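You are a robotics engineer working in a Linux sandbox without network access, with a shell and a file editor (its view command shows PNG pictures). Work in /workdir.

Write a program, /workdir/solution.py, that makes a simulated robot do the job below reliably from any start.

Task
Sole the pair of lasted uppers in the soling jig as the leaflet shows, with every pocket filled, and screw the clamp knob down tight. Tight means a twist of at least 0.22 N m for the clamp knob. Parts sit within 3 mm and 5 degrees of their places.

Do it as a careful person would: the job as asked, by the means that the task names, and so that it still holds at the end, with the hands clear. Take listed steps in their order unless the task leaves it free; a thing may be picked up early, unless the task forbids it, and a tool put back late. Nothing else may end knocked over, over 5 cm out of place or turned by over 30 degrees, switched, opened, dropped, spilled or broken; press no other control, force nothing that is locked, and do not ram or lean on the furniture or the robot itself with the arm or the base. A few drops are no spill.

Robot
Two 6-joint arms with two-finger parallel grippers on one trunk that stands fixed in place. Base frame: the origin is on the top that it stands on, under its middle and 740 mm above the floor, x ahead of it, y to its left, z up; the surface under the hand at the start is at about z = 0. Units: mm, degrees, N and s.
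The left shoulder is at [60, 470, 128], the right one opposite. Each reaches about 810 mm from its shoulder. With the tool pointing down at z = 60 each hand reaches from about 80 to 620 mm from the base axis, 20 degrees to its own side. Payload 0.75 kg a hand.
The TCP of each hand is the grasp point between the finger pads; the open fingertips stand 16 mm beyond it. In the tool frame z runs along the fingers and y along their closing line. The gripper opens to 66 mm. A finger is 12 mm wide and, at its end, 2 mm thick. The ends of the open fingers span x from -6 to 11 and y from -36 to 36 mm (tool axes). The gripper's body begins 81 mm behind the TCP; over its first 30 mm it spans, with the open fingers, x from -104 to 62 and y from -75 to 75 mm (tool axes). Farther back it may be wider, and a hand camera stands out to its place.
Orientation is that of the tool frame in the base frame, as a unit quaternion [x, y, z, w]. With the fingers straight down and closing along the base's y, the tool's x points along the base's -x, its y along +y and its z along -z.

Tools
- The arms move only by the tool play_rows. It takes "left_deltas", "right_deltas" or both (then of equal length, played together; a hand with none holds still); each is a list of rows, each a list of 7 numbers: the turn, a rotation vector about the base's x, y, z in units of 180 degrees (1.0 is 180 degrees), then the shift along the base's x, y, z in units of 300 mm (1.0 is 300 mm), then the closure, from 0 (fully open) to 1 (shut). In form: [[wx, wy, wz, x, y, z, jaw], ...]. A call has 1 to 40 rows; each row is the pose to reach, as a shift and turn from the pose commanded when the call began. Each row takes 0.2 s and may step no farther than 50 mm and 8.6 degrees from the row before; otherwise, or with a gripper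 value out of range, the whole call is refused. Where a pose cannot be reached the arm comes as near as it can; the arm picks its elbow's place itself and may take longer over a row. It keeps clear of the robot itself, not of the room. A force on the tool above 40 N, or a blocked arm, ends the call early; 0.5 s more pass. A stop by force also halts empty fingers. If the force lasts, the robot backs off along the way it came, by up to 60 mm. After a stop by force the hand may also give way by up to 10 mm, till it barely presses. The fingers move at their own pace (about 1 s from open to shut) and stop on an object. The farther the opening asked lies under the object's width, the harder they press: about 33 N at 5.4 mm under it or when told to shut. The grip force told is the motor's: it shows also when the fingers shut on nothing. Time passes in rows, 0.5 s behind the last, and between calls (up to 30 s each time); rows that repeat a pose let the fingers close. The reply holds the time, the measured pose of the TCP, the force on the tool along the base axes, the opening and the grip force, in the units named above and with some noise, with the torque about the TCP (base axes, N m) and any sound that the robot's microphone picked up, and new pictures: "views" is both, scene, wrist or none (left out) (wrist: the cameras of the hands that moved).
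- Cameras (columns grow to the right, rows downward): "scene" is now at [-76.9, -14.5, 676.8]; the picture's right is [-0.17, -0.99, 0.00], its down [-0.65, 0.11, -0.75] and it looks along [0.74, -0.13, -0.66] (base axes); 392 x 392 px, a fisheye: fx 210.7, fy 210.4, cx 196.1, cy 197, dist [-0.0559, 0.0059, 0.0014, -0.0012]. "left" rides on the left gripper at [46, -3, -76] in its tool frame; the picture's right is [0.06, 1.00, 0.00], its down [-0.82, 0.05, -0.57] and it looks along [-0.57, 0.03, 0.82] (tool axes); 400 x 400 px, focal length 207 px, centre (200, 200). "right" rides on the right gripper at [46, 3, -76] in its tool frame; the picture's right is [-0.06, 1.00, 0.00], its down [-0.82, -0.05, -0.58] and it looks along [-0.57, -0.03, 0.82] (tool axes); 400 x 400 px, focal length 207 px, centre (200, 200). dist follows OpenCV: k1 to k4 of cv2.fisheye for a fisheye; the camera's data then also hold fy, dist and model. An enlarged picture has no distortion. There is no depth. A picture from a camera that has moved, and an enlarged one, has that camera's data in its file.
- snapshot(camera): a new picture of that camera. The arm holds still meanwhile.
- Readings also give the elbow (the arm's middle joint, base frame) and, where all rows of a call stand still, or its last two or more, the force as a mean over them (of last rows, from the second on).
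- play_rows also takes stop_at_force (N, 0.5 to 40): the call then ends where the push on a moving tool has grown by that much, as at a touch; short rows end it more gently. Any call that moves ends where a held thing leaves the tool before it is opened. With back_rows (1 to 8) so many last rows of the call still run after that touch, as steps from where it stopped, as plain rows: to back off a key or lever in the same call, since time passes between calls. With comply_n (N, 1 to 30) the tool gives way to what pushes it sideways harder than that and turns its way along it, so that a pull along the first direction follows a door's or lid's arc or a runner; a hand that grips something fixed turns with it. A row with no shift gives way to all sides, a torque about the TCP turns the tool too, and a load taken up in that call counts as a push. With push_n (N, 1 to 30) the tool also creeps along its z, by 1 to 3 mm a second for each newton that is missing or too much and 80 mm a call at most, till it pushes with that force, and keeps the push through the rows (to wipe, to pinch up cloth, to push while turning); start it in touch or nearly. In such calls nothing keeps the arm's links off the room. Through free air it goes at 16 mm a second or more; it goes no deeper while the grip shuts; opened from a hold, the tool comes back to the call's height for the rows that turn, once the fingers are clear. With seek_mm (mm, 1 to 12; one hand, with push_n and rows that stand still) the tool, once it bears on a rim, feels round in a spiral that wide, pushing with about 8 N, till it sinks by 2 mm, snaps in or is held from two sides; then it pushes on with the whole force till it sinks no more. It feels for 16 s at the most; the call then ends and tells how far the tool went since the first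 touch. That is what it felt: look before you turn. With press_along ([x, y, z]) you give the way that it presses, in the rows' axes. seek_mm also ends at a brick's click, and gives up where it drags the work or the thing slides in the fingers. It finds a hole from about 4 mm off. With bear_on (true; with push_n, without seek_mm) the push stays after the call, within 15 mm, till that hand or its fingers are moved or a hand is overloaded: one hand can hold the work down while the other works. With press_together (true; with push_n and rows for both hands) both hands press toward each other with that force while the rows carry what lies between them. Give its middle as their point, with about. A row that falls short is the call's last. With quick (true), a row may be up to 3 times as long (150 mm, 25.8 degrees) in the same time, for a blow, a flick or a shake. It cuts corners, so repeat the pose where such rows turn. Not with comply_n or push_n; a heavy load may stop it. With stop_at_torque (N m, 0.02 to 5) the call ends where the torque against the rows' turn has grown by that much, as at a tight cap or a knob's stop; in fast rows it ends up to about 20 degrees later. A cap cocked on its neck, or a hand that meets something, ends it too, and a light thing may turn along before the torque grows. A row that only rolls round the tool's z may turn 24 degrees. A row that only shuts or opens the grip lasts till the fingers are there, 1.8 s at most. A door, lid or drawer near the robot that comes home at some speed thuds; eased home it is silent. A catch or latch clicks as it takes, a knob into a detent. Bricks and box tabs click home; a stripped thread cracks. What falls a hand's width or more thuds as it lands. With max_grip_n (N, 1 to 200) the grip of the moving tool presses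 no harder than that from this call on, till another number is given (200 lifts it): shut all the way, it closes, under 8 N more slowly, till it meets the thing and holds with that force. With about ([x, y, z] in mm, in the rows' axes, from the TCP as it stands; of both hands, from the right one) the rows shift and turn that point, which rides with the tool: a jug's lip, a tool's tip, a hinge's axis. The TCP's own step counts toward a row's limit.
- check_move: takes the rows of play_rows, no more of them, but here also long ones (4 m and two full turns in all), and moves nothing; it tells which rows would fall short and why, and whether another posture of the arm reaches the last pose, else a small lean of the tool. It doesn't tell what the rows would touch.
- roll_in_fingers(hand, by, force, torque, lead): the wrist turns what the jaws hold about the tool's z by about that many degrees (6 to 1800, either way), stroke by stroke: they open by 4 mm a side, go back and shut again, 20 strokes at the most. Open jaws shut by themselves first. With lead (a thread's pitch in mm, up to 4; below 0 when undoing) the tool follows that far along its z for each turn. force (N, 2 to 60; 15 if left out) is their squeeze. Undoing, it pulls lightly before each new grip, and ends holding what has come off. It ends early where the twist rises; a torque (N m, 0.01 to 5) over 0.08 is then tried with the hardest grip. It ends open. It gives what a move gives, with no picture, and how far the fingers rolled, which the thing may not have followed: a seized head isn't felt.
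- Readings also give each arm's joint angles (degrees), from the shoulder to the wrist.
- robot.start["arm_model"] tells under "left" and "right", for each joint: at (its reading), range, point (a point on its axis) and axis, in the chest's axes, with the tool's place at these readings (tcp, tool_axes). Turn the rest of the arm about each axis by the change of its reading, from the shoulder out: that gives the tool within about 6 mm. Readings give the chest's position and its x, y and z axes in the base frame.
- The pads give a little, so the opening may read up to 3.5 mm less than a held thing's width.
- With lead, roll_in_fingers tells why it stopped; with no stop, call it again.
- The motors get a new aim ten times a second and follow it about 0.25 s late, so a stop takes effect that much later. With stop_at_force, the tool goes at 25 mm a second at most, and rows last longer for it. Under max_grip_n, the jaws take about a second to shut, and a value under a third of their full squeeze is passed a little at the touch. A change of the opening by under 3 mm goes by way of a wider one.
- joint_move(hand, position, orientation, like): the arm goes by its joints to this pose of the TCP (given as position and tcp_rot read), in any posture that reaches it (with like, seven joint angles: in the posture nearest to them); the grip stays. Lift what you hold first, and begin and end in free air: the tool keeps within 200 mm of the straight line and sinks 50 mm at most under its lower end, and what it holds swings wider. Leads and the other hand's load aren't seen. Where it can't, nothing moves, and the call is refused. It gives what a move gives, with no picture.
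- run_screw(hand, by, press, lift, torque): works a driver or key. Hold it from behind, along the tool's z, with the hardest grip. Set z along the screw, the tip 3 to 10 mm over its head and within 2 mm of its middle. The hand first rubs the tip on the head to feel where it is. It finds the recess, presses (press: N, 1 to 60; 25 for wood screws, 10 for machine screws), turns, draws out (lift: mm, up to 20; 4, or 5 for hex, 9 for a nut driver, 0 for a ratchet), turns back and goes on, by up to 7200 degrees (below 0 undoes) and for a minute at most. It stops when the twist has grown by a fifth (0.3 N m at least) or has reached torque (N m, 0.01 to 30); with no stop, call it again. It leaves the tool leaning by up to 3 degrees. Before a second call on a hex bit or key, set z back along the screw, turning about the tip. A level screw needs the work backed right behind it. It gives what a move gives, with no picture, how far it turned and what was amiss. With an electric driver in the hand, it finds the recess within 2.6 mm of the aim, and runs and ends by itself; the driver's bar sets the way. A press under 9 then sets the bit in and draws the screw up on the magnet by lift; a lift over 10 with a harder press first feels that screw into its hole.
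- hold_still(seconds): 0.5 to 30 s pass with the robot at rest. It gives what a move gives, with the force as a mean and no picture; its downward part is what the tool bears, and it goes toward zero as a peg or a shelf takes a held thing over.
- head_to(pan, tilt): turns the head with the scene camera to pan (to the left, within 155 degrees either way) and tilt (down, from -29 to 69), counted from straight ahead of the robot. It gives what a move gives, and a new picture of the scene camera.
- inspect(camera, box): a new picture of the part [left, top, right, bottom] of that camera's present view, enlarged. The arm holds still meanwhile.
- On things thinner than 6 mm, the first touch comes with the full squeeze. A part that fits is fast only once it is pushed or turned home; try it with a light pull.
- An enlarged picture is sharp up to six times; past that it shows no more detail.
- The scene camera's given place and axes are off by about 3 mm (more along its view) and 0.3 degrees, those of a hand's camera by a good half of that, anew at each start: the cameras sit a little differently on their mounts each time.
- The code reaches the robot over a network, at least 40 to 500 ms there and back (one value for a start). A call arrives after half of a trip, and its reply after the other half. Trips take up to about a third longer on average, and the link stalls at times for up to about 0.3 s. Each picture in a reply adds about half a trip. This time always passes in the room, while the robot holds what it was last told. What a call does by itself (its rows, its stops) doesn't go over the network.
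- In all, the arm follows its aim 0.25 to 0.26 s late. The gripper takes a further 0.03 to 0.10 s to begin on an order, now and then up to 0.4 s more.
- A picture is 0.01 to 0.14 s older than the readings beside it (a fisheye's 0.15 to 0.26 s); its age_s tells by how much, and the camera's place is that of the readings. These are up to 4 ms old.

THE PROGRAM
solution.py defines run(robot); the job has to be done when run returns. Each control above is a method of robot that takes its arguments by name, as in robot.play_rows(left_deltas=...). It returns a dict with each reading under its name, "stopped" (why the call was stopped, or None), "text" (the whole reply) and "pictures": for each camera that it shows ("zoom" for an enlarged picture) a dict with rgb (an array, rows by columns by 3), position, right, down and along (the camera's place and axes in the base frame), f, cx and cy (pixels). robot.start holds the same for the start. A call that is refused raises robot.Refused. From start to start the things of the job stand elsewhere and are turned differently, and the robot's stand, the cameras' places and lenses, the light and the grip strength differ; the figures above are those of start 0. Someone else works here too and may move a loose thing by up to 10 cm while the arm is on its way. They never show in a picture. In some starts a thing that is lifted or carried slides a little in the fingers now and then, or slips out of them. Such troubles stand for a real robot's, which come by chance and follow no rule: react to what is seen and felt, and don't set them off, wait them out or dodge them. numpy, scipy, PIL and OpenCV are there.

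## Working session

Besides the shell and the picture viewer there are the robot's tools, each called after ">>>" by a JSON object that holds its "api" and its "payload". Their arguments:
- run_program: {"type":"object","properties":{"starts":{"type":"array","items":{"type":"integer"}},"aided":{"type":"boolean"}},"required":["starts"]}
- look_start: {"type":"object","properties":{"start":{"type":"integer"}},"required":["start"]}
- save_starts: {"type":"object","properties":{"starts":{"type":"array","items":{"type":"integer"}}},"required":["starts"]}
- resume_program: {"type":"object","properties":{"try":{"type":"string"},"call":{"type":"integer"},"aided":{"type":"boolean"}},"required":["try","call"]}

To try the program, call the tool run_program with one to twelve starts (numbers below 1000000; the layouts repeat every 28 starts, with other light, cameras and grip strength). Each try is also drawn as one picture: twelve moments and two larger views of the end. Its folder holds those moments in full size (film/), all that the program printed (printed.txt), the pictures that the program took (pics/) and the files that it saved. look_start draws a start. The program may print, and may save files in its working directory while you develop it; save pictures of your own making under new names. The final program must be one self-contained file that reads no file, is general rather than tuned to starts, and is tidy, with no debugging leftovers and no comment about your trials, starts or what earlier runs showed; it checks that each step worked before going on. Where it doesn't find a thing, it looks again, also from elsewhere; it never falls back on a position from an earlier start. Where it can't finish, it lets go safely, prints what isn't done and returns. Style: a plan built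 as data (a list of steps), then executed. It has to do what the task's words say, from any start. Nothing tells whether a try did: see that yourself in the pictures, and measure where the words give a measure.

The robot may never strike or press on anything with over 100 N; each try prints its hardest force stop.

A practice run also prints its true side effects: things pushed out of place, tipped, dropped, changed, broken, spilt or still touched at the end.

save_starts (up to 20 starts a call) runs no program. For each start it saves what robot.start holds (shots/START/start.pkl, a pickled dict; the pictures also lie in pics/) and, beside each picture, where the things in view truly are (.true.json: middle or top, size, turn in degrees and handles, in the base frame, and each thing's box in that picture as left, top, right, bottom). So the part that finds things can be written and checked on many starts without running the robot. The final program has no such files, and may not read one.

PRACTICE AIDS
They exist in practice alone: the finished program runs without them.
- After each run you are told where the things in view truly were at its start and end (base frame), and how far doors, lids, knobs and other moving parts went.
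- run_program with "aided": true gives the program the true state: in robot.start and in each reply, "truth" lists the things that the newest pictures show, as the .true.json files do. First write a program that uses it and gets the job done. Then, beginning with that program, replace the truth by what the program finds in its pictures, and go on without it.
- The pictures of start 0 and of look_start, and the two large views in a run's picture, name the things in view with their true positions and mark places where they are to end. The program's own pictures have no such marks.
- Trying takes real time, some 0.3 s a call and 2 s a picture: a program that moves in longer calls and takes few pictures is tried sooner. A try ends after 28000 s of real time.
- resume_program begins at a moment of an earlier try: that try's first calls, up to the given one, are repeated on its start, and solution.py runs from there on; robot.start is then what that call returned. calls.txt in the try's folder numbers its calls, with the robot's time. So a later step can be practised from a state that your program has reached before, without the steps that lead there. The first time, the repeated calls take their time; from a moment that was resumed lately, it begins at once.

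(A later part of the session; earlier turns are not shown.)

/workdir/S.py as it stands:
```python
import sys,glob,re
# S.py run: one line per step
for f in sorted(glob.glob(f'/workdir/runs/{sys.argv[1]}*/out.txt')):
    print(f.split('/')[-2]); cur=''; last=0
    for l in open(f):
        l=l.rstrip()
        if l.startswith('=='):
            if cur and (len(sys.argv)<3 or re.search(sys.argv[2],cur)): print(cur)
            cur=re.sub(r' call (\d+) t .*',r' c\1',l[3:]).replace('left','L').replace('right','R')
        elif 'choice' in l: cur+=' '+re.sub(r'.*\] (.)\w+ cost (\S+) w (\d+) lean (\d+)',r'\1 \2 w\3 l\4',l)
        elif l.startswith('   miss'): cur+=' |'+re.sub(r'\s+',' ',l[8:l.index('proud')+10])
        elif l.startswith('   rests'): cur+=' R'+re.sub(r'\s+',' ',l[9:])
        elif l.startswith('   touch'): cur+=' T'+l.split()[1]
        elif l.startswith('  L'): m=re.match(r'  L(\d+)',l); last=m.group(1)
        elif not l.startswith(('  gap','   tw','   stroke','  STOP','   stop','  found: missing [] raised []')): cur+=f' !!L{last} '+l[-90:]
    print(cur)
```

```bash
cd /workdir && python S.py 024 'miss|\|' | cut -c1-330 | grep -v "^[LR] \(out\|mid\)sole" 
```

```text
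024_start1
finding the things c0 !!L0   found: missing ['arch shank 5'] raised []
L arch shank c111 l 2.8 w34 l0 |[ 0.6 -2.6 8. -0.4 -0.5 0.2] proud 2.9  |[-0.1 0.5 6.6 0.1 -0.1 0.1] proud 0.3  T-1.2
R arch shank c137 !!L49 right arch shank: the arch shank cannot be reached !!L49   found: missing ['arch shank 5'] raised []
R arch shank c148 !!L50 right arch shank: the arch shank cannot be reached !!L50   found: missing ['arch shank 5'] raised []
R arch shank c158 !!L51 right arch shank: the arch shank cannot be reached !!L51   found: missing ['arch shank 5'] raised []
R arch shank c168 !!L52 right arch shank: the arch shank cannot be reached !!L52   found: missing ['arch shank 5'] raised []
R arch shank c178 !!L53 right arch shank: the arch shank cannot be reached !!L53   found: missing ['arch shank 5'] raised []
R arch shank c188 !!L54 right arch shank: the arch shank cannot be reached !!L54 inner pad, left upper, right upper, left cap, right cap, press bar, clamp knob, tightening !!L54 END calls 189 t 427.4 real 724
024_start10
L arch shank c122 l 2.8 w34 l0 |[-0.9 1.2 4. 0. -0.3 0.2] proud -1.0 T-1.4
R arch shank c164 r 4.7 w14 l12 !!L55 right arch shank: the fingers did not close on the arch shank !!L55   found: missing ['press bar 18'] raised [] !!L55   found: missing ['press bar 18'] raised [] !!L56 right arch shank: row 1 steps farther than a row can; nothing moved !!L56 right arch shank: row 1 steps farther than a row c
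024_start11
L arch shank c117 l 3.0 w34 l6 |[-0.7 1.2 1.4 0.7 0.2 0.2] proud -0.2 T-1.0
R arch shank c139 r 2.4 w34 l0 |[ 0.9 0.8 3.9 0.4 -0.1 -0.3] proud 0.0  T-0.6
L heel light c160 l 4.7 w18 l12 |[-0.9 0.2 3.3 0.5 -0.1 -0.4] proud -0.4 T-0.9
R heel light c182 r 4.0 w18 l12 |[-0.4 0.1 3.1 -0. -0.2 -0.2] proud 1.2  T0.7
L heel pad c218 !!L106   examined cushion pad 8 [417.3 342.4   0. ] 0 tilt 0.0 [1.   1.   0.1  0.05 0.05 1.  ] l 4.3 w18 l0 |[-2.3 -1.6 6.6 -0.5 0.3 0. ] proud 2.1  |[-0.9 -1.4 3.8 -0.4 0.3 0.1] proud -0.5 !!L120 left heel pad: the left midsole is not where it should be !!L120   found: missing [] raised [('cushion pad 8', 308.0,
L heel pad c256 !!L125   examined cushion pad 8 [308.2  -7.4  23.2] 75 tilt 3.0 [0.9  0.86 0.77 4.75 4.93 5.45] !!L125 left heel pad: the cushion pad cannot be reached !!L125   found: missing [] raised [('cushion pad 13', 304.0, -7.0, 31.0)]
L heel pad c272 !!L128   examined cushion pad 13 [307.6  -7.6  23.6] -3 tilt 8.4 [0.72 0.67 0.71 3.37 3.49 5.46] !!L128 left heel pad: the cushion pad cannot be reached !!L128   found: missing [] raised [('cushion pad 13', 304.0, -7.0, 31.0)]
L heel pad c288 !!L131   examined cushion pad 13 [307.7  -7.8  24. ] -3 tilt 7.4 [0.74 0.66 0.72 3.34 3.81 5.43] !!L131 left heel pad: the cushion pad cannot be reached !!L131   found: missing [] raised [('cushion pad 13', 304.0, -7.0, 31.0)]
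L heel pad c304 !!L134   examined cushion pad 13 [307.6  -7.7  24.2] -3 tilt 5.7 [0.78 0.68 0.74 3.42 4.03 5.42] !!L134 left heel pad: the cushion pad cannot be reached !!L134 inner pad, left upper, right upper, left cap, right cap, press bar, clamp knob, tightening !!L134 END calls 313 t 779.6 real 1225
024_start13
024_start14
L arch shank c100 l 2.8 w34 l0 |[ 0.3 -3.8 9.5 -0.5 -0.3 -0.3] proud 3.9  |[-0.4 -0. 6.3 -0.2 0.2 0.1] proud -0.1 T-0.6
R arch shank c125 r 3.6 w14 l0 |[ 0.2 -0.3 2.1 -0.2 -0. 0.1] proud -1.0 T-1.6
L heel light c147 l 3.4 w18 l12 |[ 1. -5. 7.8 -1.1 -0.6 0.5] proud 6.8  |[ 0.7 -1.2 2.4 -0.6 -0.3 0.3] proud 1.4  T6.7 T5.8 !!L67 left heel light: the heel light is not flush with its pocket !!L67   found: missing [] raised [('heel light 7', 382.0, 38.0, 24.0)]
L heel light c185 !!L72   examined heel light 7 [381.6  35.3  26.8] 5 tilt 7.2 [0.92 0.78 0.7  3.45 4.6  1.2 ] l 11.3 w18 l6 |[ 1.3 -1. 0.6 -0.2 -0.7 0.5] proud 0.8  T6.9 T7.0 !!L89 left heel light: the heel light is not flush with its pocket !!L89   found: missing [] raised [('heel light 7', 381.0, 38.0, 25.0)]
L heel light c256 l 5.9 w18 l6 |[ 0.6 -0.9 7.8 -0.4 -0.2 0.2] proud 1.1  T0.4
R heel light c277 r 3.4 w18 l12 |[-1.3 1.2 4.4 0.3 0.1 -0.3] proud -1.1 T-1.6
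L heel pad c298 l 4.4 w18 l6 |[ 0.3 -0.6 6.2 -0.5 -0.5 -0.4] proud 0.8  T-0.8
L outer pad c319 l 4.8 w18 l6 |[ 0.7 0.1 7.3 0.3 -0.2 0.2] proud -0.0 !!L151 left outer pad: the left midsole is not where it should be !!L151   found: missing [] raised [('cushion pad 8', 449.0, 48.0, 21.0)]
L outer pad c349 !!L156   examined cushion pad 8 [449.7  47.4  23.3] -105 tilt 2.3 [0.9  0.97 0.91 5.15 4.91 5.55] !!L156 left outer pad: the cushion pad cannot be reached !!L156   found: missing [] raised [('cushion pad 13', 449.0, 47.0, 30.0)]
L outer pad c364 !!L163   examined cushion pad 13 [450.2  47.6  25.2] -1 tilt 5.0 [0.82 0.73 0.87 3.54 4.32 5.32] !!L163 left outer pad: the cushion pad cannot be reached !!L163   found: missing [] raised [('cushion pad 13', 449.0, 47.0, 30.0)]
L outer pad c379 !!L170   examined cushion pad 13 [450.1  47.5  24.9] -3 tilt 4.6 [0.83 0.74 0.86 3.72 4.39 5.41] !!L170 left outer pad: the cushion pad cannot be reached !!L170   found: missing [] raised [('cushion pad 13', 448.0, 47.0, 31.0)]
L outer pad c394 !!L179   examined cushion pad 13 [449.8  47.6  24.7] 0 tilt 2.6 [0.86 0.77 0.87 3.96 4.56 5.47] !!L179 left outer pad: the cushion pad cannot be reached !!L179   found: missing ['cushion pad 13'] raised [] !!L179   found: missing ['cushion pad 13'] raised [] !!L180   found: missing ['cushion pad 13'] raised [] !
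L outer pad c417 !!L189   examined cushion pad 13 [450.   47.4  25.1] 0 tilt 4.4 [0.81 0.72 0.85 3.54 4.39 5.37] !!L189 left outer pad: the cushion pad cannot be reached !!L189 inner pad, left upper, right upper, left cap, right cap, press bar, clamp knob, tightening !!L189 END calls 426 t 1117.6 real 1566
024_start15
L arch shank c100 l 2.8 w34 l0 |[ 0.5 0.2 3.9 -0.4 -0.4 0.1] proud -0.6 T-1.2
R arch shank c121 r 2.7 w34 l0 |[-0.3 0.3 3.9 -0.6 0.3 -0. ] proud -0.9 T-1.5
L heel light c141 l 3.6 w18 l12 |[0.4 1.1 5.7 0.3 0. 0.6] proud -0.7 T-1.0
R heel light c183 r 3.4 w18 l12 |[ 0.5 1.3 5.1 0.3 -0.1 -0.3] proud -1.0 T-1.3
L heel pad c205 l 4.4 w18 l6 |[ 1.2 -0.4 2.4 -0.3 -0.1 0.1] proud -1.6 !!L86 left heel pad: the left midsole is not where it should be !!L86   found: missing [] raised [('cushion pad 8', 357.0, 42.0, 21.0)]
L heel pad c235 !!L93   examined cushion pad 8 [356.7  41.6  23.8] 75 tilt 1.7 [0.91 0.99 0.97 5.25 4.85 5.54] !!L93 left heel pad: the cushion pad cannot be reached !!L93   found: missing [] raised [('cushion pad 13', 356.0, 42.0, 31.0)]
L heel pad c250 !!L100   examined cushion pad 13 [357.1  41.8  25.7] 1 tilt 5.0 [0.83 0.73 0.98 3.62 4.24 5.44] l 15.6 w18 l20 RELAY !!L104 left heel pad: the fingers did not close on the cushion pad !!L104   found: missing [] raised [('cushion pad 13', 355.0, 42.0, 31.0)]
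L heel pad c272 !!L111   examined cushion pad 13 [356.9  41.9  25.8] -4 tilt 5.7 [0.85 0.75 0.97 3.71 4.46 5.38] l 13.8 w18 l0 RELAY !!L117 left heel pad: the fingers did not close on the cushion pad !!L117   found: missing [] raised [('cushion pad 13', 355.0, 42.0, 31.0)]
L heel pad c295 !!L124   examined cushion pad 13 [356.3  42.5  25.5] 0 tilt 5.0 [0.84 0.76 0.91 3.92 4.44 5.45] !!L124 left heel pad: the cushion pad cannot be reached !!L124   found: missing ['cushion pad 13'] raised [] !!L124   found: missing ['cushion pad 13'] raised [] !!L125   found: missing ['cushion pad 13'] raised [] !!L
L heel pad c318 !!L134   examined cushion pad 13 [356.3  42.2  25.9] 0 tilt 3.8 [0.83 0.75 0.93 3.86 4.29 5.43] l 13.8 w18 l0 RELAY !!L140 left heel pad: the fingers did not close on the cushion pad !!L140 inner pad, left upper, right upper, left cap, right cap, press bar, clamp knob, tightening !!L140 END calls 337 t 779.8 real
024_start16
L arch shank c122 l 2.6 w34 l0 |[ 0.8 1. 2.6 0.5 0.2 -0.1] proud -1.0 T-1.8
R arch shank c143 r 3.0 w34 l0 |[ 1. 1.3 5.6 0.3 -0.4 0.3] proud -1.0 T-1.4
L heel light c166 l 3.4 w18 l12 |[0.9 1. 4.7 0.3 0.2 0.2] proud -1.1 T-1.6
R heel light c186 r 3.4 w18 l12 |[ 0.2 1.5 3.4 0.3 0.1 -0.1] proud -1.4 T-1.7
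L heel pad c207 l 4.2 w18 l6 |[ 1.9 -0.9 2. -0.3 0. -0.1] proud -1.7 T-2.4 !!L92 left heel pad: the left midsole is not where it should be !!L92   found: missing [] raised [('cushion pad 13', 308.0, 93.0, 22.0)]
L heel pad c241 !!L99   examined cushion pad 13 [308.4  94.5  22.7] 76 tilt 1.4 [0.91 0.99 0.99 5.26 4.96 5.52] !!L99 left heel pad: the cushion pad cannot be reached !!L99   found: missing [] raised [('cushion pad 13', 303.0, 94.0, 31.0)]
L heel pad c256 !!L106   examined cushion pad 13 [307.6  94.9  23.7] 0 tilt 3.5 [0.94 0.77 1.   3.86 5.07 5.54] !!L106 left heel pad: the cushion pad cannot be reached !!L106   found: missing [] raised [('cushion pad 13', 303.0, 94.0, 31.0)]
L heel pad c271 !!L113   examined cushion pad 13 [307.7  94.6  23.8] 2 tilt 2.7 [0.93 0.79 0.99 4.1  5.08 5.47] !!L113 left heel pad: the cushion pad cannot be reached !!L113   found: missing [] raised [('cushion pad 13', 307.0, 95.0, 31.0)]
L heel pad c286 !!L122   examined cushion pad 13 [308.3  94.7  25.1] 2 tilt 5.8 [0.79 0.7  0.87 3.53 4.3  5.42] !!L122 left heel pad: the cushion pad cannot be reached !!L122   found: missing [] raised [('cushion pad 13', 303.0, 94.0, 31.0)]
L heel pad c301 !!L131   examined cushion pad 13 [307.8  94.9  24.9] 0 tilt 2.0 [0.88 0.77 0.95 4.02 4.73 5.47] !!L131 left heel pad: the cushion pad cannot be reached !!L131 inner pad, left upper, right upper, left cap, right cap, press bar, clamp knob, tightening !!L131 END calls 309 t 720.8 real 1189
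024_start2
L arch shank c103 l 2.8 w34 l0 |[ 0.8 0.8 2.5 0.1 -0.2 -0.1] proud -1.0 T-1.9
R arch shank c124 r 2.6 w34 l0 |[ 0.9 -0.5 3.9 0.1 0. 0.1] proud -1.9 T-2.2 T-1.9
L heel light c147 l 3.6 w18 l12 |[-0.1 4.4 9. 0.9 0.2 0.4] proud 4.2  |[1. 3.3 9. 0.7 0.6 0. ] proud 3.4  |[ 1.6 -0.7 6.5 0.2 0.4 0.2] proud -0.1 T-0.9
R heel light c177 r 3.4 w18 l12 |[ 1. 1. 3.1 0.7 0. -0.3] proud -1.5 T-1.9
L heel pad c197 l 4.3 w18 l6 |[ 0.3 0.1 6.9 -0.3 0.5 0.1] proud -0.3 T-0.9
L outer pad c218 l 4.6 w18 l6 |[ 0.8 -0.2 4. -0.1 0.4 0.2] proud -0.8 T-1.3
L inner pad c239 l 4.1 w18 l6 |[ 0.3 -0.7 2.1 -0.1 0.1 0.2] proud -0.8 T-1.4
R heel pad c260 r 4.4 w18 l6 |[0.4 0.1 1.2 0.2 0.1 0.2] proud -1.9 T-2.2 T-2.2 !!L136 right heel pad: the cushion pad is not flush with its pocket !!L136   found: missing [] raised [('cushion pad 12', 358.0, -78.0, 21.0)]
R heel pad c294 !!L143   examined cushion pad 12 [356.9 -79.1  24.6] -74 tilt 4.5 [0.91 0.98 0.94 5.35 4.96 5.49] !!L143 right heel pad: the cushion pad cannot be reached !!L143   found: missing [] raised [('cushion pad 13', 355.0, -79.0, 32.0)]
R heel pad c309 !!L150 right heel pad: the cushion pad is not where it should be !!L150   found: missing [] raised [('cushion pad 13', 355.0, -78.0, 32.0)]
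R heel pad c324 !!L157   examined cushion pad 13 [357.2 -79.2  26. ] -4 tilt 4.2 [0.86 0.78 0.98 3.96 4.55 5.4 ] !!L157 right heel pad: the cushion pad cannot be reached !!L157   found: missing [] raised [('cushion pad 13', 355.0, -78.0, 32.0)]
R heel pad c339 !!L164   examined cushion pad 13 [357.2 -79.2  25.7] -2 tilt 5.2 [0.86 0.76 0.92 3.95 4.67 5.46] !!L164 right heel pad: the cushion pad cannot be reached !!L164   found: missing [] raised [('cushion pad 13', 355.0, -78.0, 32.0)]
R heel pad c354 !!L171 right heel pad: the cushion pad is not where it should be !!L171 inner pad, left upper, right upper, left cap, right cap, press bar, clamp knob, tightening !!L171 END calls 362 t 867.8 real 1347
024_start3
L arch shank c106 l 2.9 w34 l6 |[ 0.2 1.2 3.5 -0.1 0.2 -0. ] proud -1.2 T-1.5
R arch shank c126 r 2.7 w34 l0 |[-0.7 -2.2 9.1 -0.4 0.3 -0.1] proud 3.6  |[-0.4 0.3 5. -0. 0.2 -0. ] proud -1.1 T-1.3
L heel light c165 !!L65   examined heel light 6 [198.9 153.4   0. ] 2 tilt 0.0 [1.   1.   0.1  0.05 0.05 1.  ] l 3.6 w18 l12 |[0.4 0.7 5.2 0.5 0.3 0.1] proud -1.1 T-1.7
R heel light c191 r 3.7 w18 l12 |[-0.5 0.5 4.8 -0.2 0.4 -0.2] proud 0.5  T-0.4
L heel pad c211 l 4.3 w18 l6 |[ 1.1 -0.4 2.4 -0.1 0.3 -0.1] proud -0.6 !!L103 left heel pad: the left midsole is not where it should be !!L103   found: missing [] raised [('cushion pad 13', 365.0, 48.0, 22.0)]
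L heel pad c242 !!L110   examined cushion pad 13 [366.5  47.4  23.4] 91 tilt 1.6 [0.94 0.96 0.99 5.23 5.03 5.57] !!L110 left heel pad: the cushion pad cannot be reached !!L110   found: missing ['cushion pad 13'] raised [] !!L110   found: missing ['cushion pad 13'] raised [] !!L111   found: missing ['cushion pad 13'] raised [] !!
L heel pad c265 !!L120   examined cushion pad 13 [366.6  47.2  25.9] -2 tilt 3.7 [0.83 0.76 0.9  3.85 4.3  5.39] !!L120 left heel pad: the cushion pad cannot be reached !!L120   found: missing ['cushion pad 13'] raised [] !!L120   found: missing ['cushion pad 13'] raised [] !!L121   found: missing ['cushion pad 13'] raised [] !!
L heel pad c289 !!L130   examined cushion pad 13 [366.5  47.3  25.3] -6 tilt 2.8 [0.86 0.74 0.87 3.7  4.52 5.48] !!L130 left heel pad: the cushion pad cannot be reached !!L130   found: missing [] raised [('cushion pad 13', 359.0, 46.0, 32.0)]
L heel pad c305 !!L139   examined cushion pad 13 [366.2  47.4  25.1] -1 tilt 1.2 [0.9  0.78 0.99 4.08 4.9  5.41] !!L139 left heel pad: the cushion pad cannot be reached !!L139   found: missing ['cushion pad 13'] raised [] !!L139   found: missing ['cushion pad 13'] raised [] !!L140   found: missing ['cushion pad 13'] raised [] !!
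L heel pad c328 !!L149   examined cushion pad 13 [366.4  47.2  25.6] -2 tilt 2.7 [0.84 0.74 0.92 3.88 4.51 5.46] !!L149 left heel pad: the cushion pad cannot be reached !!L149 inner pad, left upper, right upper, left cap, right cap, press bar, clamp knob, tightening !!L149 END calls 337 t 933.6 real 1350
024_start4
L arch shank c98 l 2.6 w34 l0 |[ 0.5 1.7 5. 0.4 0.1 -0. ] proud -1.1 T-1.3
R arch shank c121 r 2.9 w34 l0 |[ 0.7 1.3 2.3 0.7 -0.3 0. ] proud -0.6 T-1.4
L heel light c144 l 3.9 w18 l12 |[-0.5 0.5 6. -0.6 -0.3 0.2] proud 0.5  T0.0
R heel light c164 r 3.7 w18 l12 |[-0.7 2. 3.9 0.4 0.2 -0.4] proud -1.1 T-1.6
L heel pad c185 l 4.2 w18 l6 |[ 1.4 0.2 3.3 -0.3 -0.3 -0. ] proud -1.3 T-1.6
L outer pad c207 l 4.2 w18 l0 |[ 1.1 0.3 2.8 -0.2 0.2 0.4] proud -1.2 T-2.3 T-2.1 !!L97 left outer pad: the cushion pad is not flush with its pocket !!L97   found: missing [] raised [('cushion pad 9', 400.0, 99.0, 22.0)]
L outer pad c240 !!L102   examined cushion pad 9 [399.9  99.8  25.4] 75 tilt 2.8 [0.92 0.99 0.92 5.24 4.88 5.3 ] !!L102 left outer pad: the cushion pad cannot be reached !!L102   found: missing [] raised [('cushion pad 13', 399.0, 99.0, 30.0)]
L outer pad c255 !!L109 left outer pad: the cushion pad is not where it should be !!L109   found: missing [] raised [('cushion pad 13', 399.0, 99.0, 32.0)]
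L outer pad c270 !!L116   examined cushion pad 13 [400.3  99.5  25.6] 1 tilt 5.5 [0.85 0.78 0.86 3.82 4.42 5.41] !!L116 left outer pad: the cushion pad cannot be reached !!L116   found: missing [] raised [('cushion pad 13', 398.0, 99.0, 32.0)]
L outer pad c285 !!L123   examined cushion pad 13 [400.   99.6  25.8] -2 tilt 3.8 [0.89 0.75 0.91 3.7  4.72 5.36] !!L123 left outer pad: the cushion pad cannot be reached !!L123   found: missing [] raised [('cushion pad 13', 399.0, 99.0, 32.0)]
L outer pad c300 !!L130   examined cushion pad 13 [400.3  99.6  26.2] 1 tilt 6.3 [0.82 0.73 0.89 3.57 4.31 5.31] !!L130 left outer pad: the cushion pad cannot be reached !!L130 inner pad, left upper, right upper, left cap, right cap, press bar, clamp knob, tightening !!L130 END calls 308 t 857.3 real 1250
024_start6
L arch shank c120 l 2.8 w34 l0 |[0.5 0.5 3.7 0.3 0.2 0.2] proud -0.5 T-1.2
R arch shank c141 r 2.9 w34 l0 |[ 0.1 -3.2 7.8 -1.1 0.3 -0. ] proud 5.3  |[-0.5 0.7 2.8 -0.3 0.2 -0.1] proud -0.6 T-0.9
L heel light c166 l 3.6 w18 l12 |[ 1. 0.5 2.8 0.9 -0.1 0.1] proud -0.4 T-1.1
R heel light c187 r 3.7 w18 l12 |[ 0.7 1.6 5.6 0.6 -0.1 -0.4] proud -0.8 T-1.5
L heel pad c209 l 4.2 w18 l0 |[ 1.1 -1.3 2.4 -0.5 0.2 0.1] proud -0.6 T-0.7
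L outer pad c230 l 4.7 w18 l6 |[ 0.6 1. 2.7 0.2 -0.2 0. ] proud -0.0 !!L119 left outer pad: the left midsole is not where it should be !!L119   found: missing [] raised [('cushion pad 8', 450.0, 49.0, 21.0)]
L outer pad c259 !!L124   examined cushion pad 8 [449.8  48.4  23.4] -105 tilt 2.3 [0.91 0.99 0.94 5.33 4.91 5.56] !!L124 left outer pad: the cushion pad cannot be reached !!L124   found: missing ['cushion pad 13'] raised [] !!L124   found: missing ['cushion pad 13'] raised [] !!L125   found: missing ['cushion pad 13'] raised []
L outer pad c282 !!L136   examined cushion pad 13 [450.5  48.3  24.3] -2 tilt 4.9 [0.83 0.73 0.86 3.6  4.45 5.49] !!L136 left outer pad: the cushion pad cannot be reached !!L136   found: missing ['cushion pad 13'] raised [] !!L136   found: missing ['cushion pad 13'] raised [] !!L137   found: missing ['cushion pad 13'] raised [] 
L outer pad c306 !!L148   examined cushion pad 13 [450.2  48.4  24.6] -1 tilt 1.5 [0.83 0.72 0.85 3.48 4.39 5.39] !!L148 left outer pad: the cushion pad cannot be reached !!L148   found: missing [] raised [('cushion pad 13', 443.0, 47.0, 32.0)]
L outer pad c322 !!L155   examined cushion pad 13 [449.3  48.5  24.2] -3 tilt 5.0 [0.93 0.83 1.02 4.53 5.2  5.43] !!L155 left outer pad: the cushion pad cannot be reached !!L155   found: missing ['cushion pad 13'] raised [] !!L155   found: missing ['cushion pad 13'] raised [] !!L156   found: missing ['cushion pad 13'] raised [] 
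L outer pad c345 !!L167   examined cushion pad 13 [450.3  48.2  24.4] -1 tilt 2.9 [0.83 0.71 0.88 3.47 4.4  5.39] !!L167 left outer pad: the cushion pad cannot be reached !!L167 inner pad, left upper, right upper, left cap, right cap, press bar, clamp knob, tightening !!L167 END calls 354 t 933.7 real 1378
024_start8
L arch shank c101 l 3.2 w34 l6 |[ 0.5 0. 6. -0.4 -0.2 0.2] proud 0.5  T-0.1
R arch shank c122 r 2.6 w34 l0 |[-0.1 0.6 3.5 0.2 -0.1 0. ] proud -1.6 T-2.2 T-2.4 !!L56 right arch shank: the arch shank is not flush with its pocket !!L56   found: missing [] raised [('arch shank 5', 414.0, -79.0, 23.0)]
R arch shank c155 !!L59   examined arch shank 5 [414.5 -79.1  23. ] -180 tilt 4.2 [0.72 0.91 0.74 4.32 2.67 1.04] !!L59 right arch shank: the arch shank cannot be reached !!L59   found: missing [] raised [('arch shank 5', 414.0, -79.0, 31.0)]
R arch shank c170 !!L64   examined arch shank 5 [414.5 -79.4  23.4] 0 tilt 4.2 [0.7  0.68 0.62 2.62 2.46 0.92] !!L64 right arch shank: the arch shank cannot be reached !!L64   found: missing [] raised [('arch shank 5', 414.0, -79.0, 31.0)]
R arch shank c185 !!L69   examined arch shank 5 [414.5 -79.4  23.2] 179 tilt 6.4 [0.69 0.71 0.65 2.98 2.61 0.98] !!L69 right arch shank: the arch shank cannot be reached !!L69   found: missing [] raised [('arch shank 5', 413.0, -80.0, 31.0)]
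R arch shank c200 !!L74   examined arch shank 5 [414.3 -79.4  23.2] -1 tilt 6.0 [0.68 0.7  0.64 2.86 2.56 0.95] !!L74 right arch shank: the arch shank cannot be reached !!L74   found: missing [] raised [('arch shank 5', 414.0, -79.0, 31.0)]
R arch shank c215 !!L79   examined arch shank 5 [414.6 -79.3  22.8] 179 tilt 6.0 [0.68 0.68 0.67 2.83 2.76 1.01] !!L79 right arch shank: the arch shank cannot be reached !!L79 inner pad, left upper, right upper, left cap, right cap, press bar, clamp knob, tightening !!L79 END calls 223 t 520.3 real 851
```

```bash
cd /workdir; ls; wc -l src/*.py; cat src/c_arm.py
```

```text
L.py
R.py
S.py
a.py
armobs.pkl
dev.py
ed.py
explib.py
jigobs.pkl
jigobs2.pkl
kin.py
lay
m_arm.py
m_bel.py
m_blk.py
m_c.py
m_cams.py
m_cap.py
m_far.py
m_finger.py
m_flush.py
m_fric.py
m_jig.py
m_jig2.py
m_jig3.py
m_leaf.py
m_leaf2.py
m_mid.py
m_miss.py
m_mos.py
m_mount.py
m_out.py
m_out2.py
m_parts.py
m_plan.py
m_ref.py
m_rest.py
m_seat.py
m_stiff.py
m_sur.py
m_sur2.py
m_tap.py
m_up2.py
m_up3.py
m_upper.py
m_wall.py
m_wall2.py
m_z.py
mk.py
model_bar.pkl
model_cap.pkl
model_knob.pkl
model_light.pkl
model_midsole.pkl
model_outsole.pkl
model_outsole2.pkl
model_outsole3.pkl
model_pad.pkl
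model_shank.pkl
model_upper.pkl
model_upper2.pkl
mont.py
partviews.pkl
pics
runs
shots
solution.py
src
src_021
src_023
start0
t_cal.py
t_col.py
t_dev.py
t_fine.py
t_fric.py
t_prec.py
t_sur.py
x_knob.py
x_press.py
x_tap.py
  131 src/a_geo.py
  310 src/b_fit.py
  241 src/c_arm.py
  207 src/d_shapes.py
  310 src/e_scene.py
  122 src/f_plan.py
  465 src/g_job.py
 1786 total


# ---------------------------------------------------------------- the arms

SIDES = {'left': 1, 'right': -1}
DOWN = turn('y', 180)
FULL_GAP = 66.0
CAMERA_MOUNT = {'left': twist([46.78, -2.82, -75.81, -28.09, -26.41, 83.66]),
                'right': twist([46.60, 2.91, -76.05, -26.84, -28.53, 90.24])}


def closure_for(gap):
    return float(np.clip(1 - gap / FULL_GAP, 0, 1))


class Trouble(Exception):
    """A step did not go as it should."""


class Arm:
    """One arm: its kinematics, the estimate of its errors, and moves that make up for joint friction."""

    UPPER_ARM, BEND, FOREARM, HAND = 305.85, 11.23, 300.0, 199.8
    SAG = np.array([0.0, 0.175, 0.13, 0.6, 0.4, 0.0])
    FRICTION = np.array([0.11, 1.12, 0.25, 0.14, 0.15, 0.17])
    ERROR_SPREAD = [1.5, 1.0, 1.0, 4.0, 4.0, 4.0, 9.0, 5.0, 5.0, 0.5, 0.5, 0.3, 0.06, 0.06, 0.4, 0.4]
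    MOUNT_SPREAD = [1.2, 1.2, 3.0, 0.2, 0.2, 0.2]
    DRIFT_SPREAD = [0.4, 0.4, 0.4, 0.08, 0.08, 0.08]

    def __init__(self, robot, side, belief):
        self.robot, self.side, self.belief = robot, side, belief
        model = robot.start['arm_model'][side]
        self.shoulder = np.array(model['point'][1]) + np.round(robot.start['chest position'])
        self.sense = np.array([-1, 1, 1, -1, 1, -1.0]) if model['axis'][0][2] < 0 else np.ones(6)
        self.limits = np.array(model['range'])[[0, 1, 3, 4, 5, 6]]
        self.groups = [side + ' errors', side + ' drift', side + ' mount']
        for group, spread in zip(self.groups, (self.ERROR_SPREAD, self.DRIFT_SPREAD, self.MOUNT_SPREAD)):
            belief.reset(group, spread)
        self.heading, self.bias = np.zeros(6), np.zeros(6)
        self.closure, self.synced = 0.0, False
        self.read(robot.start)
        self.aim = self.last_look = self.joints
        self.told_mount = inv(self.forward(self.joints)) @ View(robot.start['pictures'][side]).given

    # kinematics

    def frames(self, joints):
        """The elbow, the wrist and the tool, without errors."""
        q = joints * self.sense
        waist = pose(self.shoulder) @ turn('z', q[0])
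        elbow = waist @ turn('y', q[1] + self.BEND) @ shift(z=self.UPPER_ARM)
        wrist = elbow @ turn('y', q[2] - self.BEND) @ shift(z=self.FOREARM) @ turn('z', q[3])
        return elbow, wrist, wrist @ turn('y', q[4]) @ turn('z', q[5]) @ shift(z=self.HAND)

    def forward(self, joints):
        return self.frames(joints)[2]

    def inverse(self, T):
        wrist = T[:3, 3] - T[:3, 2] * self.HAND - self.shoulder
        far, a, b = norm(wrist), self.UPPER_ARM, self.FOREARM
        if not 60 < far < a + b - 0.5:
            return None
        waist = np.degrees(np.arctan2(wrist[1], wrist[0]))
        slope = np.degrees(np.arctan2(norm(wrist[:2]), wrist[2]))
        upper = slope - np.degrees(np.arccos((a * a + far * far - b * b) / (2 * a * far)))
        fore = slope + np.degrees(np.arccos((b * b + far * far - a * a) / (2 * b * far)))
        M = (turn('z', waist) @ turn('y', fore)).T[:3, :3] @ T[:3, :3]
        hand = np.degrees([np.arctan2(M[1, 2], M[0, 2]), np.arccos(np.clip(M[2, 2], -1, 1)), np.arctan2(M[2, 1], -M[2, 0])])
        return np.r_[waist, upper - self.BEND, fore - upper + self.BEND, hand] * self.sense

    def gravity(self, joints):
        """Roughly the torque (N m) that the arm's weight puts on each joint."""
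        elbow, wrist, tool = self.frames(joints)
        e, w = elbow[:3, 3], wrist[:3, 3]
        hand = w + 80 * tool[:3, 2]
        levers = [0.52 * (e - self.shoulder) + 0.7 * ((e + w) / 2 - self.shoulder) + 0.9 * (hand - self.shoulder),
                  0.35 * (w - e) + 0.9 * (hand - e), 0.9 * (hand - w), 0.9 * (hand - w)]
        axes = [elbow[:3, 1], elbow[:3, 1], wrist[:3, 2], wrist[:3, 1]]
        torques = [9.81e-3 * (lever[0] * axis[1] - lever[1] * axis[0]) for lever, axis in zip(levers, axes)]
        return np.r_[0, torques, 0] * self.sense

    def _errors(self, joints, values):
        errors = values[self.groups[0]]
        offsets = errors[:6] + np.r_[0, errors[12:], 0] * self.gravity(joints)
        return offsets, pose(self.shoulder) @ twist(errors[6:12]) @ pose(-self.shoulder), twist(values[self.groups[1]])

    def pose(self, values=None, joints=None):
        """Where the tool truly is, as far as known."""
        joints = self.joints if joints is None else joints
        offsets, base, drift = self._errors(joints, values or self.belief)
        return base @ self.forward(joints + offsets) @ drift

    def mount(self, values=None):
        return CAMERA_MOUNT[self.side] @ twist((values or self.belief)[self.groups[2]])

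    def solve(self, T):
        """The joint readings that truly put the tool at T, or None."""
        _, base, drift = self._errors(self.joints, self.belief)
        joints = self.inverse(inv(base) @ T @ inv(drift))
        return None if joints is None else joints - self._errors(joints, self.belief)[0]

    def slack(self, joints):
        """How many degrees these joints keep from their limits and from a straight elbow or wrist."""
        if joints is None:
            return -99.0
        inside = np.minimum(joints - self.limits[:, 0], self.limits[:, 1] - joints).min()
        return min(inside - 4, joints[2] - self.BEND - 10, joints[4] - 10, 100 - abs(joints[3]))

    # readings

    def read(self, reply):
        side = self.side
        joints = np.array(reply[side + '_joint angles'])[[0, 1, 3, 4, 5, 6]]
        told = pose(reply[side + '_position'], Rotation.from_quat(reply[side + '_tcp_rot']).as_matrix())
        weights = 1 / np.array([0.12, 0.12, 0.12, 0.1, 0.1, 0.1])
        miss = [untwist(inv(told) @ self.forward(joints + step)) * weights for step in np.vstack([np.zeros(6), np.eye(6) * 0.1])]
        J = (np.array(miss[1:]) - miss[0]).T / 0.1
        self.joints = joints - np.linalg.solve(J.T @ J + np.eye(6) / 0.05 ** 2, J.T @ miss[0])
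        self.gap, self.grip = reply[side + '_finger_gap'], reply[side + '_finger_force']
        self.force = np.array(reply.get(side + '_mean force', reply[side + '_wrist_force']))
        self.twist = -np.dot(reply[side + '_torque'], told[:3, 2])
        self.reply = reply

    # moves

    def _aims(self, path):
        """What to command so that the joints follow this path in spite of sag and friction."""
        before, aims = self.joints, []
        for joints in path:
            moving = np.abs(joints - before) > 0.12
            self.heading = np.where(moving, np.sign(joints - before), self.heading)
            before = np.where(moving, joints, before)
            aims.append(joints - self._lag(joints))
        return aims

    def _lag(self, joints):
        return self.SAG * self.gravity(joints) - self.FRICTION * self.heading + self.bias

    def _rows(self, aims):
        """Poses along these joint aims, close enough together for rows."""
        poses, before = [], self.aim
        for aim in aims:
            step = untwist(inv(self.forward(before)) @ self.forward(aim))
            count = int(max(norm(step[:3]) / 45, norm(step[3:]) / 8)) + 1
            poses += [before + (aim - before) * (k + 1) / count for k in range(count)]
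            before = aim
        return poses

    def send(self, aims, **options):
        """Play joint aims as rows."""
        aims = self._rows(aims)
        for first in range(0, len(aims), 40):
            chunk, start = aims[first:first + 40], self.forward(self.aim)
            rows = []
            for T in map(self.forward, chunk):
                rows.append([*(untwist(T @ inv(start))[3:] / 180), *((T[:3, 3] - start[:3, 3]) / 300), self.closure])
            self.read(self.robot.play_rows(**{self.side + '_deltas': np.array(rows).tolist()}, **options))
            self.aim = chunk[-1]
            if self.reply['stopped']:
                self.aim, self.synced = self.joints, False
                raise Trouble('the move was stopped: ' + str(self.reply['stopped']))

    def follow(self, path, learn=True, **options):
        """Go through these joint readings."""
        self.send(self._aims(path), **options)
        if learn:
            self.bias += np.clip(0.5 * (self.joints - self.aim - self._lag(self.joints)), -0.3, 0.3)

    def jump(self, joints):
        """Go by the joints, in free air; this also makes the commanded pose known."""
        aim = self._aims([joints])[0]
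        T = self.forward(aim)
        like = np.insert(aim, 2, 0.0).tolist()
        self.read(self.robot.joint_move(hand=self.side, position=T[:3, 3].tolist(), like=like,
                                        orientation=Rotation.from_matrix(T[:3, :3]).as_quat().tolist()))
        self.aim, self.synced = aim, True

    def line(self, goal, step=25.0, start=None):
        """The joints along the straight way to a true pose."""
        start = self.pose() if start is None else start
        way, spin = goal[:3, 3] - start[:3, 3], untwist(goal @ inv(start))[3:]
        count = int(max(norm(way) / step, norm(spin) / 6)) + 1
        shares = np.arange(1, count + 1) / count
        path = [self.solve(pose(start[:3, 3] + s * way, (twist([0, 0, 0, *(s * spin)]) @ start)[:3, :3])) for s in shares]
        if min(map(self.slack, path)) < -4:
            raise Trouble('the pose is out of reach')
        return path

    def go(self, goal, step=25.0, **options):
        self.follow(self.line(goal, step), **options)

    def settle(self, goal, across=0.6, upright=1.5, tries=6):
        """Creep toward a true pose till the tool is that near to it."""
        for _ in range(tries):
            miss = self.pose()[:3, 3] - goal[:3, 3]
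            if norm(miss[:2]) <= across and abs(miss[2]) <= upright:
                break
            self.go(goal, 4.0)

    def wiggle_in(self, above, inside, home, radius, push):
        """Sink from above to home while the waist and the wrist sway the tool in small circles, widest till inside.

        Then press down by so many mm of command, and ease off again.
        """
        lead, sinking, rest = self.line(above, 3.0), self.line(inside, 1.1 / radius, above), self.line(home, 1.5, inside)
        path = np.array(lead + sinking + rest + rest[-1:])
        here = self.forward(sinking[0])[:2, 3]
        J = np.array([self.forward(sinking[0] + step)[:2, 3] - here for step in 0.1 * np.eye(6)]).T / 0.1
        free_joints = np.diag([1, 0, 0, 0.3, 1, 0])
        sway = free_joints @ J.T @ inv(J @ free_joints @ J.T)
        for k in range(len(sinking) + len(rest) - 1):
            size, phase = min(1.0, (k + 1) / 4) if k < len(sinking) else 0.5, k * 2 * np.pi / 6
            path[len(lead) + k] += size * (radius * sway @ [np.cos(phase), np.sin(phase)] + np.eye(6)[5] * 0.7 * np.sin(0.7 * phase))
        aims = self._aims(path)
        inward = 0.26 * unit(self.shoulder[:2] - home[:2, 3])
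        down = self.solve(shift(*inward, -1) @ home) - rest[-1]
        self.send([*aims, *(aims[-1] + down * push * share for share in (0.5, 1, 1, 1, 0.5, 0) if push)])

    def roll(self, degrees, pace, **options):
        """Turn the last joint alone, clockwise as seen along the tool."""
        count = int(abs(degrees) / pace + 0.99)
        self.send([self.aim + np.eye(6)[5] * self.sense * degrees * (k + 1) / count for k in range(count)], **options)

    def set_gap(self, gap):
        self.closure = closure_for(gap)
        self.send([self.aim])

    # pictures

    def view(self):
        """A picture of the hand's camera."""
        view = View(self.robot.snapshot(camera=self.side)['pictures'][self.side])
        joints = self.inverse(view.given @ inv(self.told_mount))
        if joints is not None and np.abs(wrap(joints - self.joints)).max() < 1:
            self.joints = self.joints + wrap(joints - self.joints)
        self.belief.fade(self.groups[1], np.exp(-norm(self.joints - self.last_look) / 40), self.DRIFT_SPREAD)
        self.last_look = self.joints
        return view

    def camera(self, values=None):
        return self.pose(values) @ self.mount(values)
```

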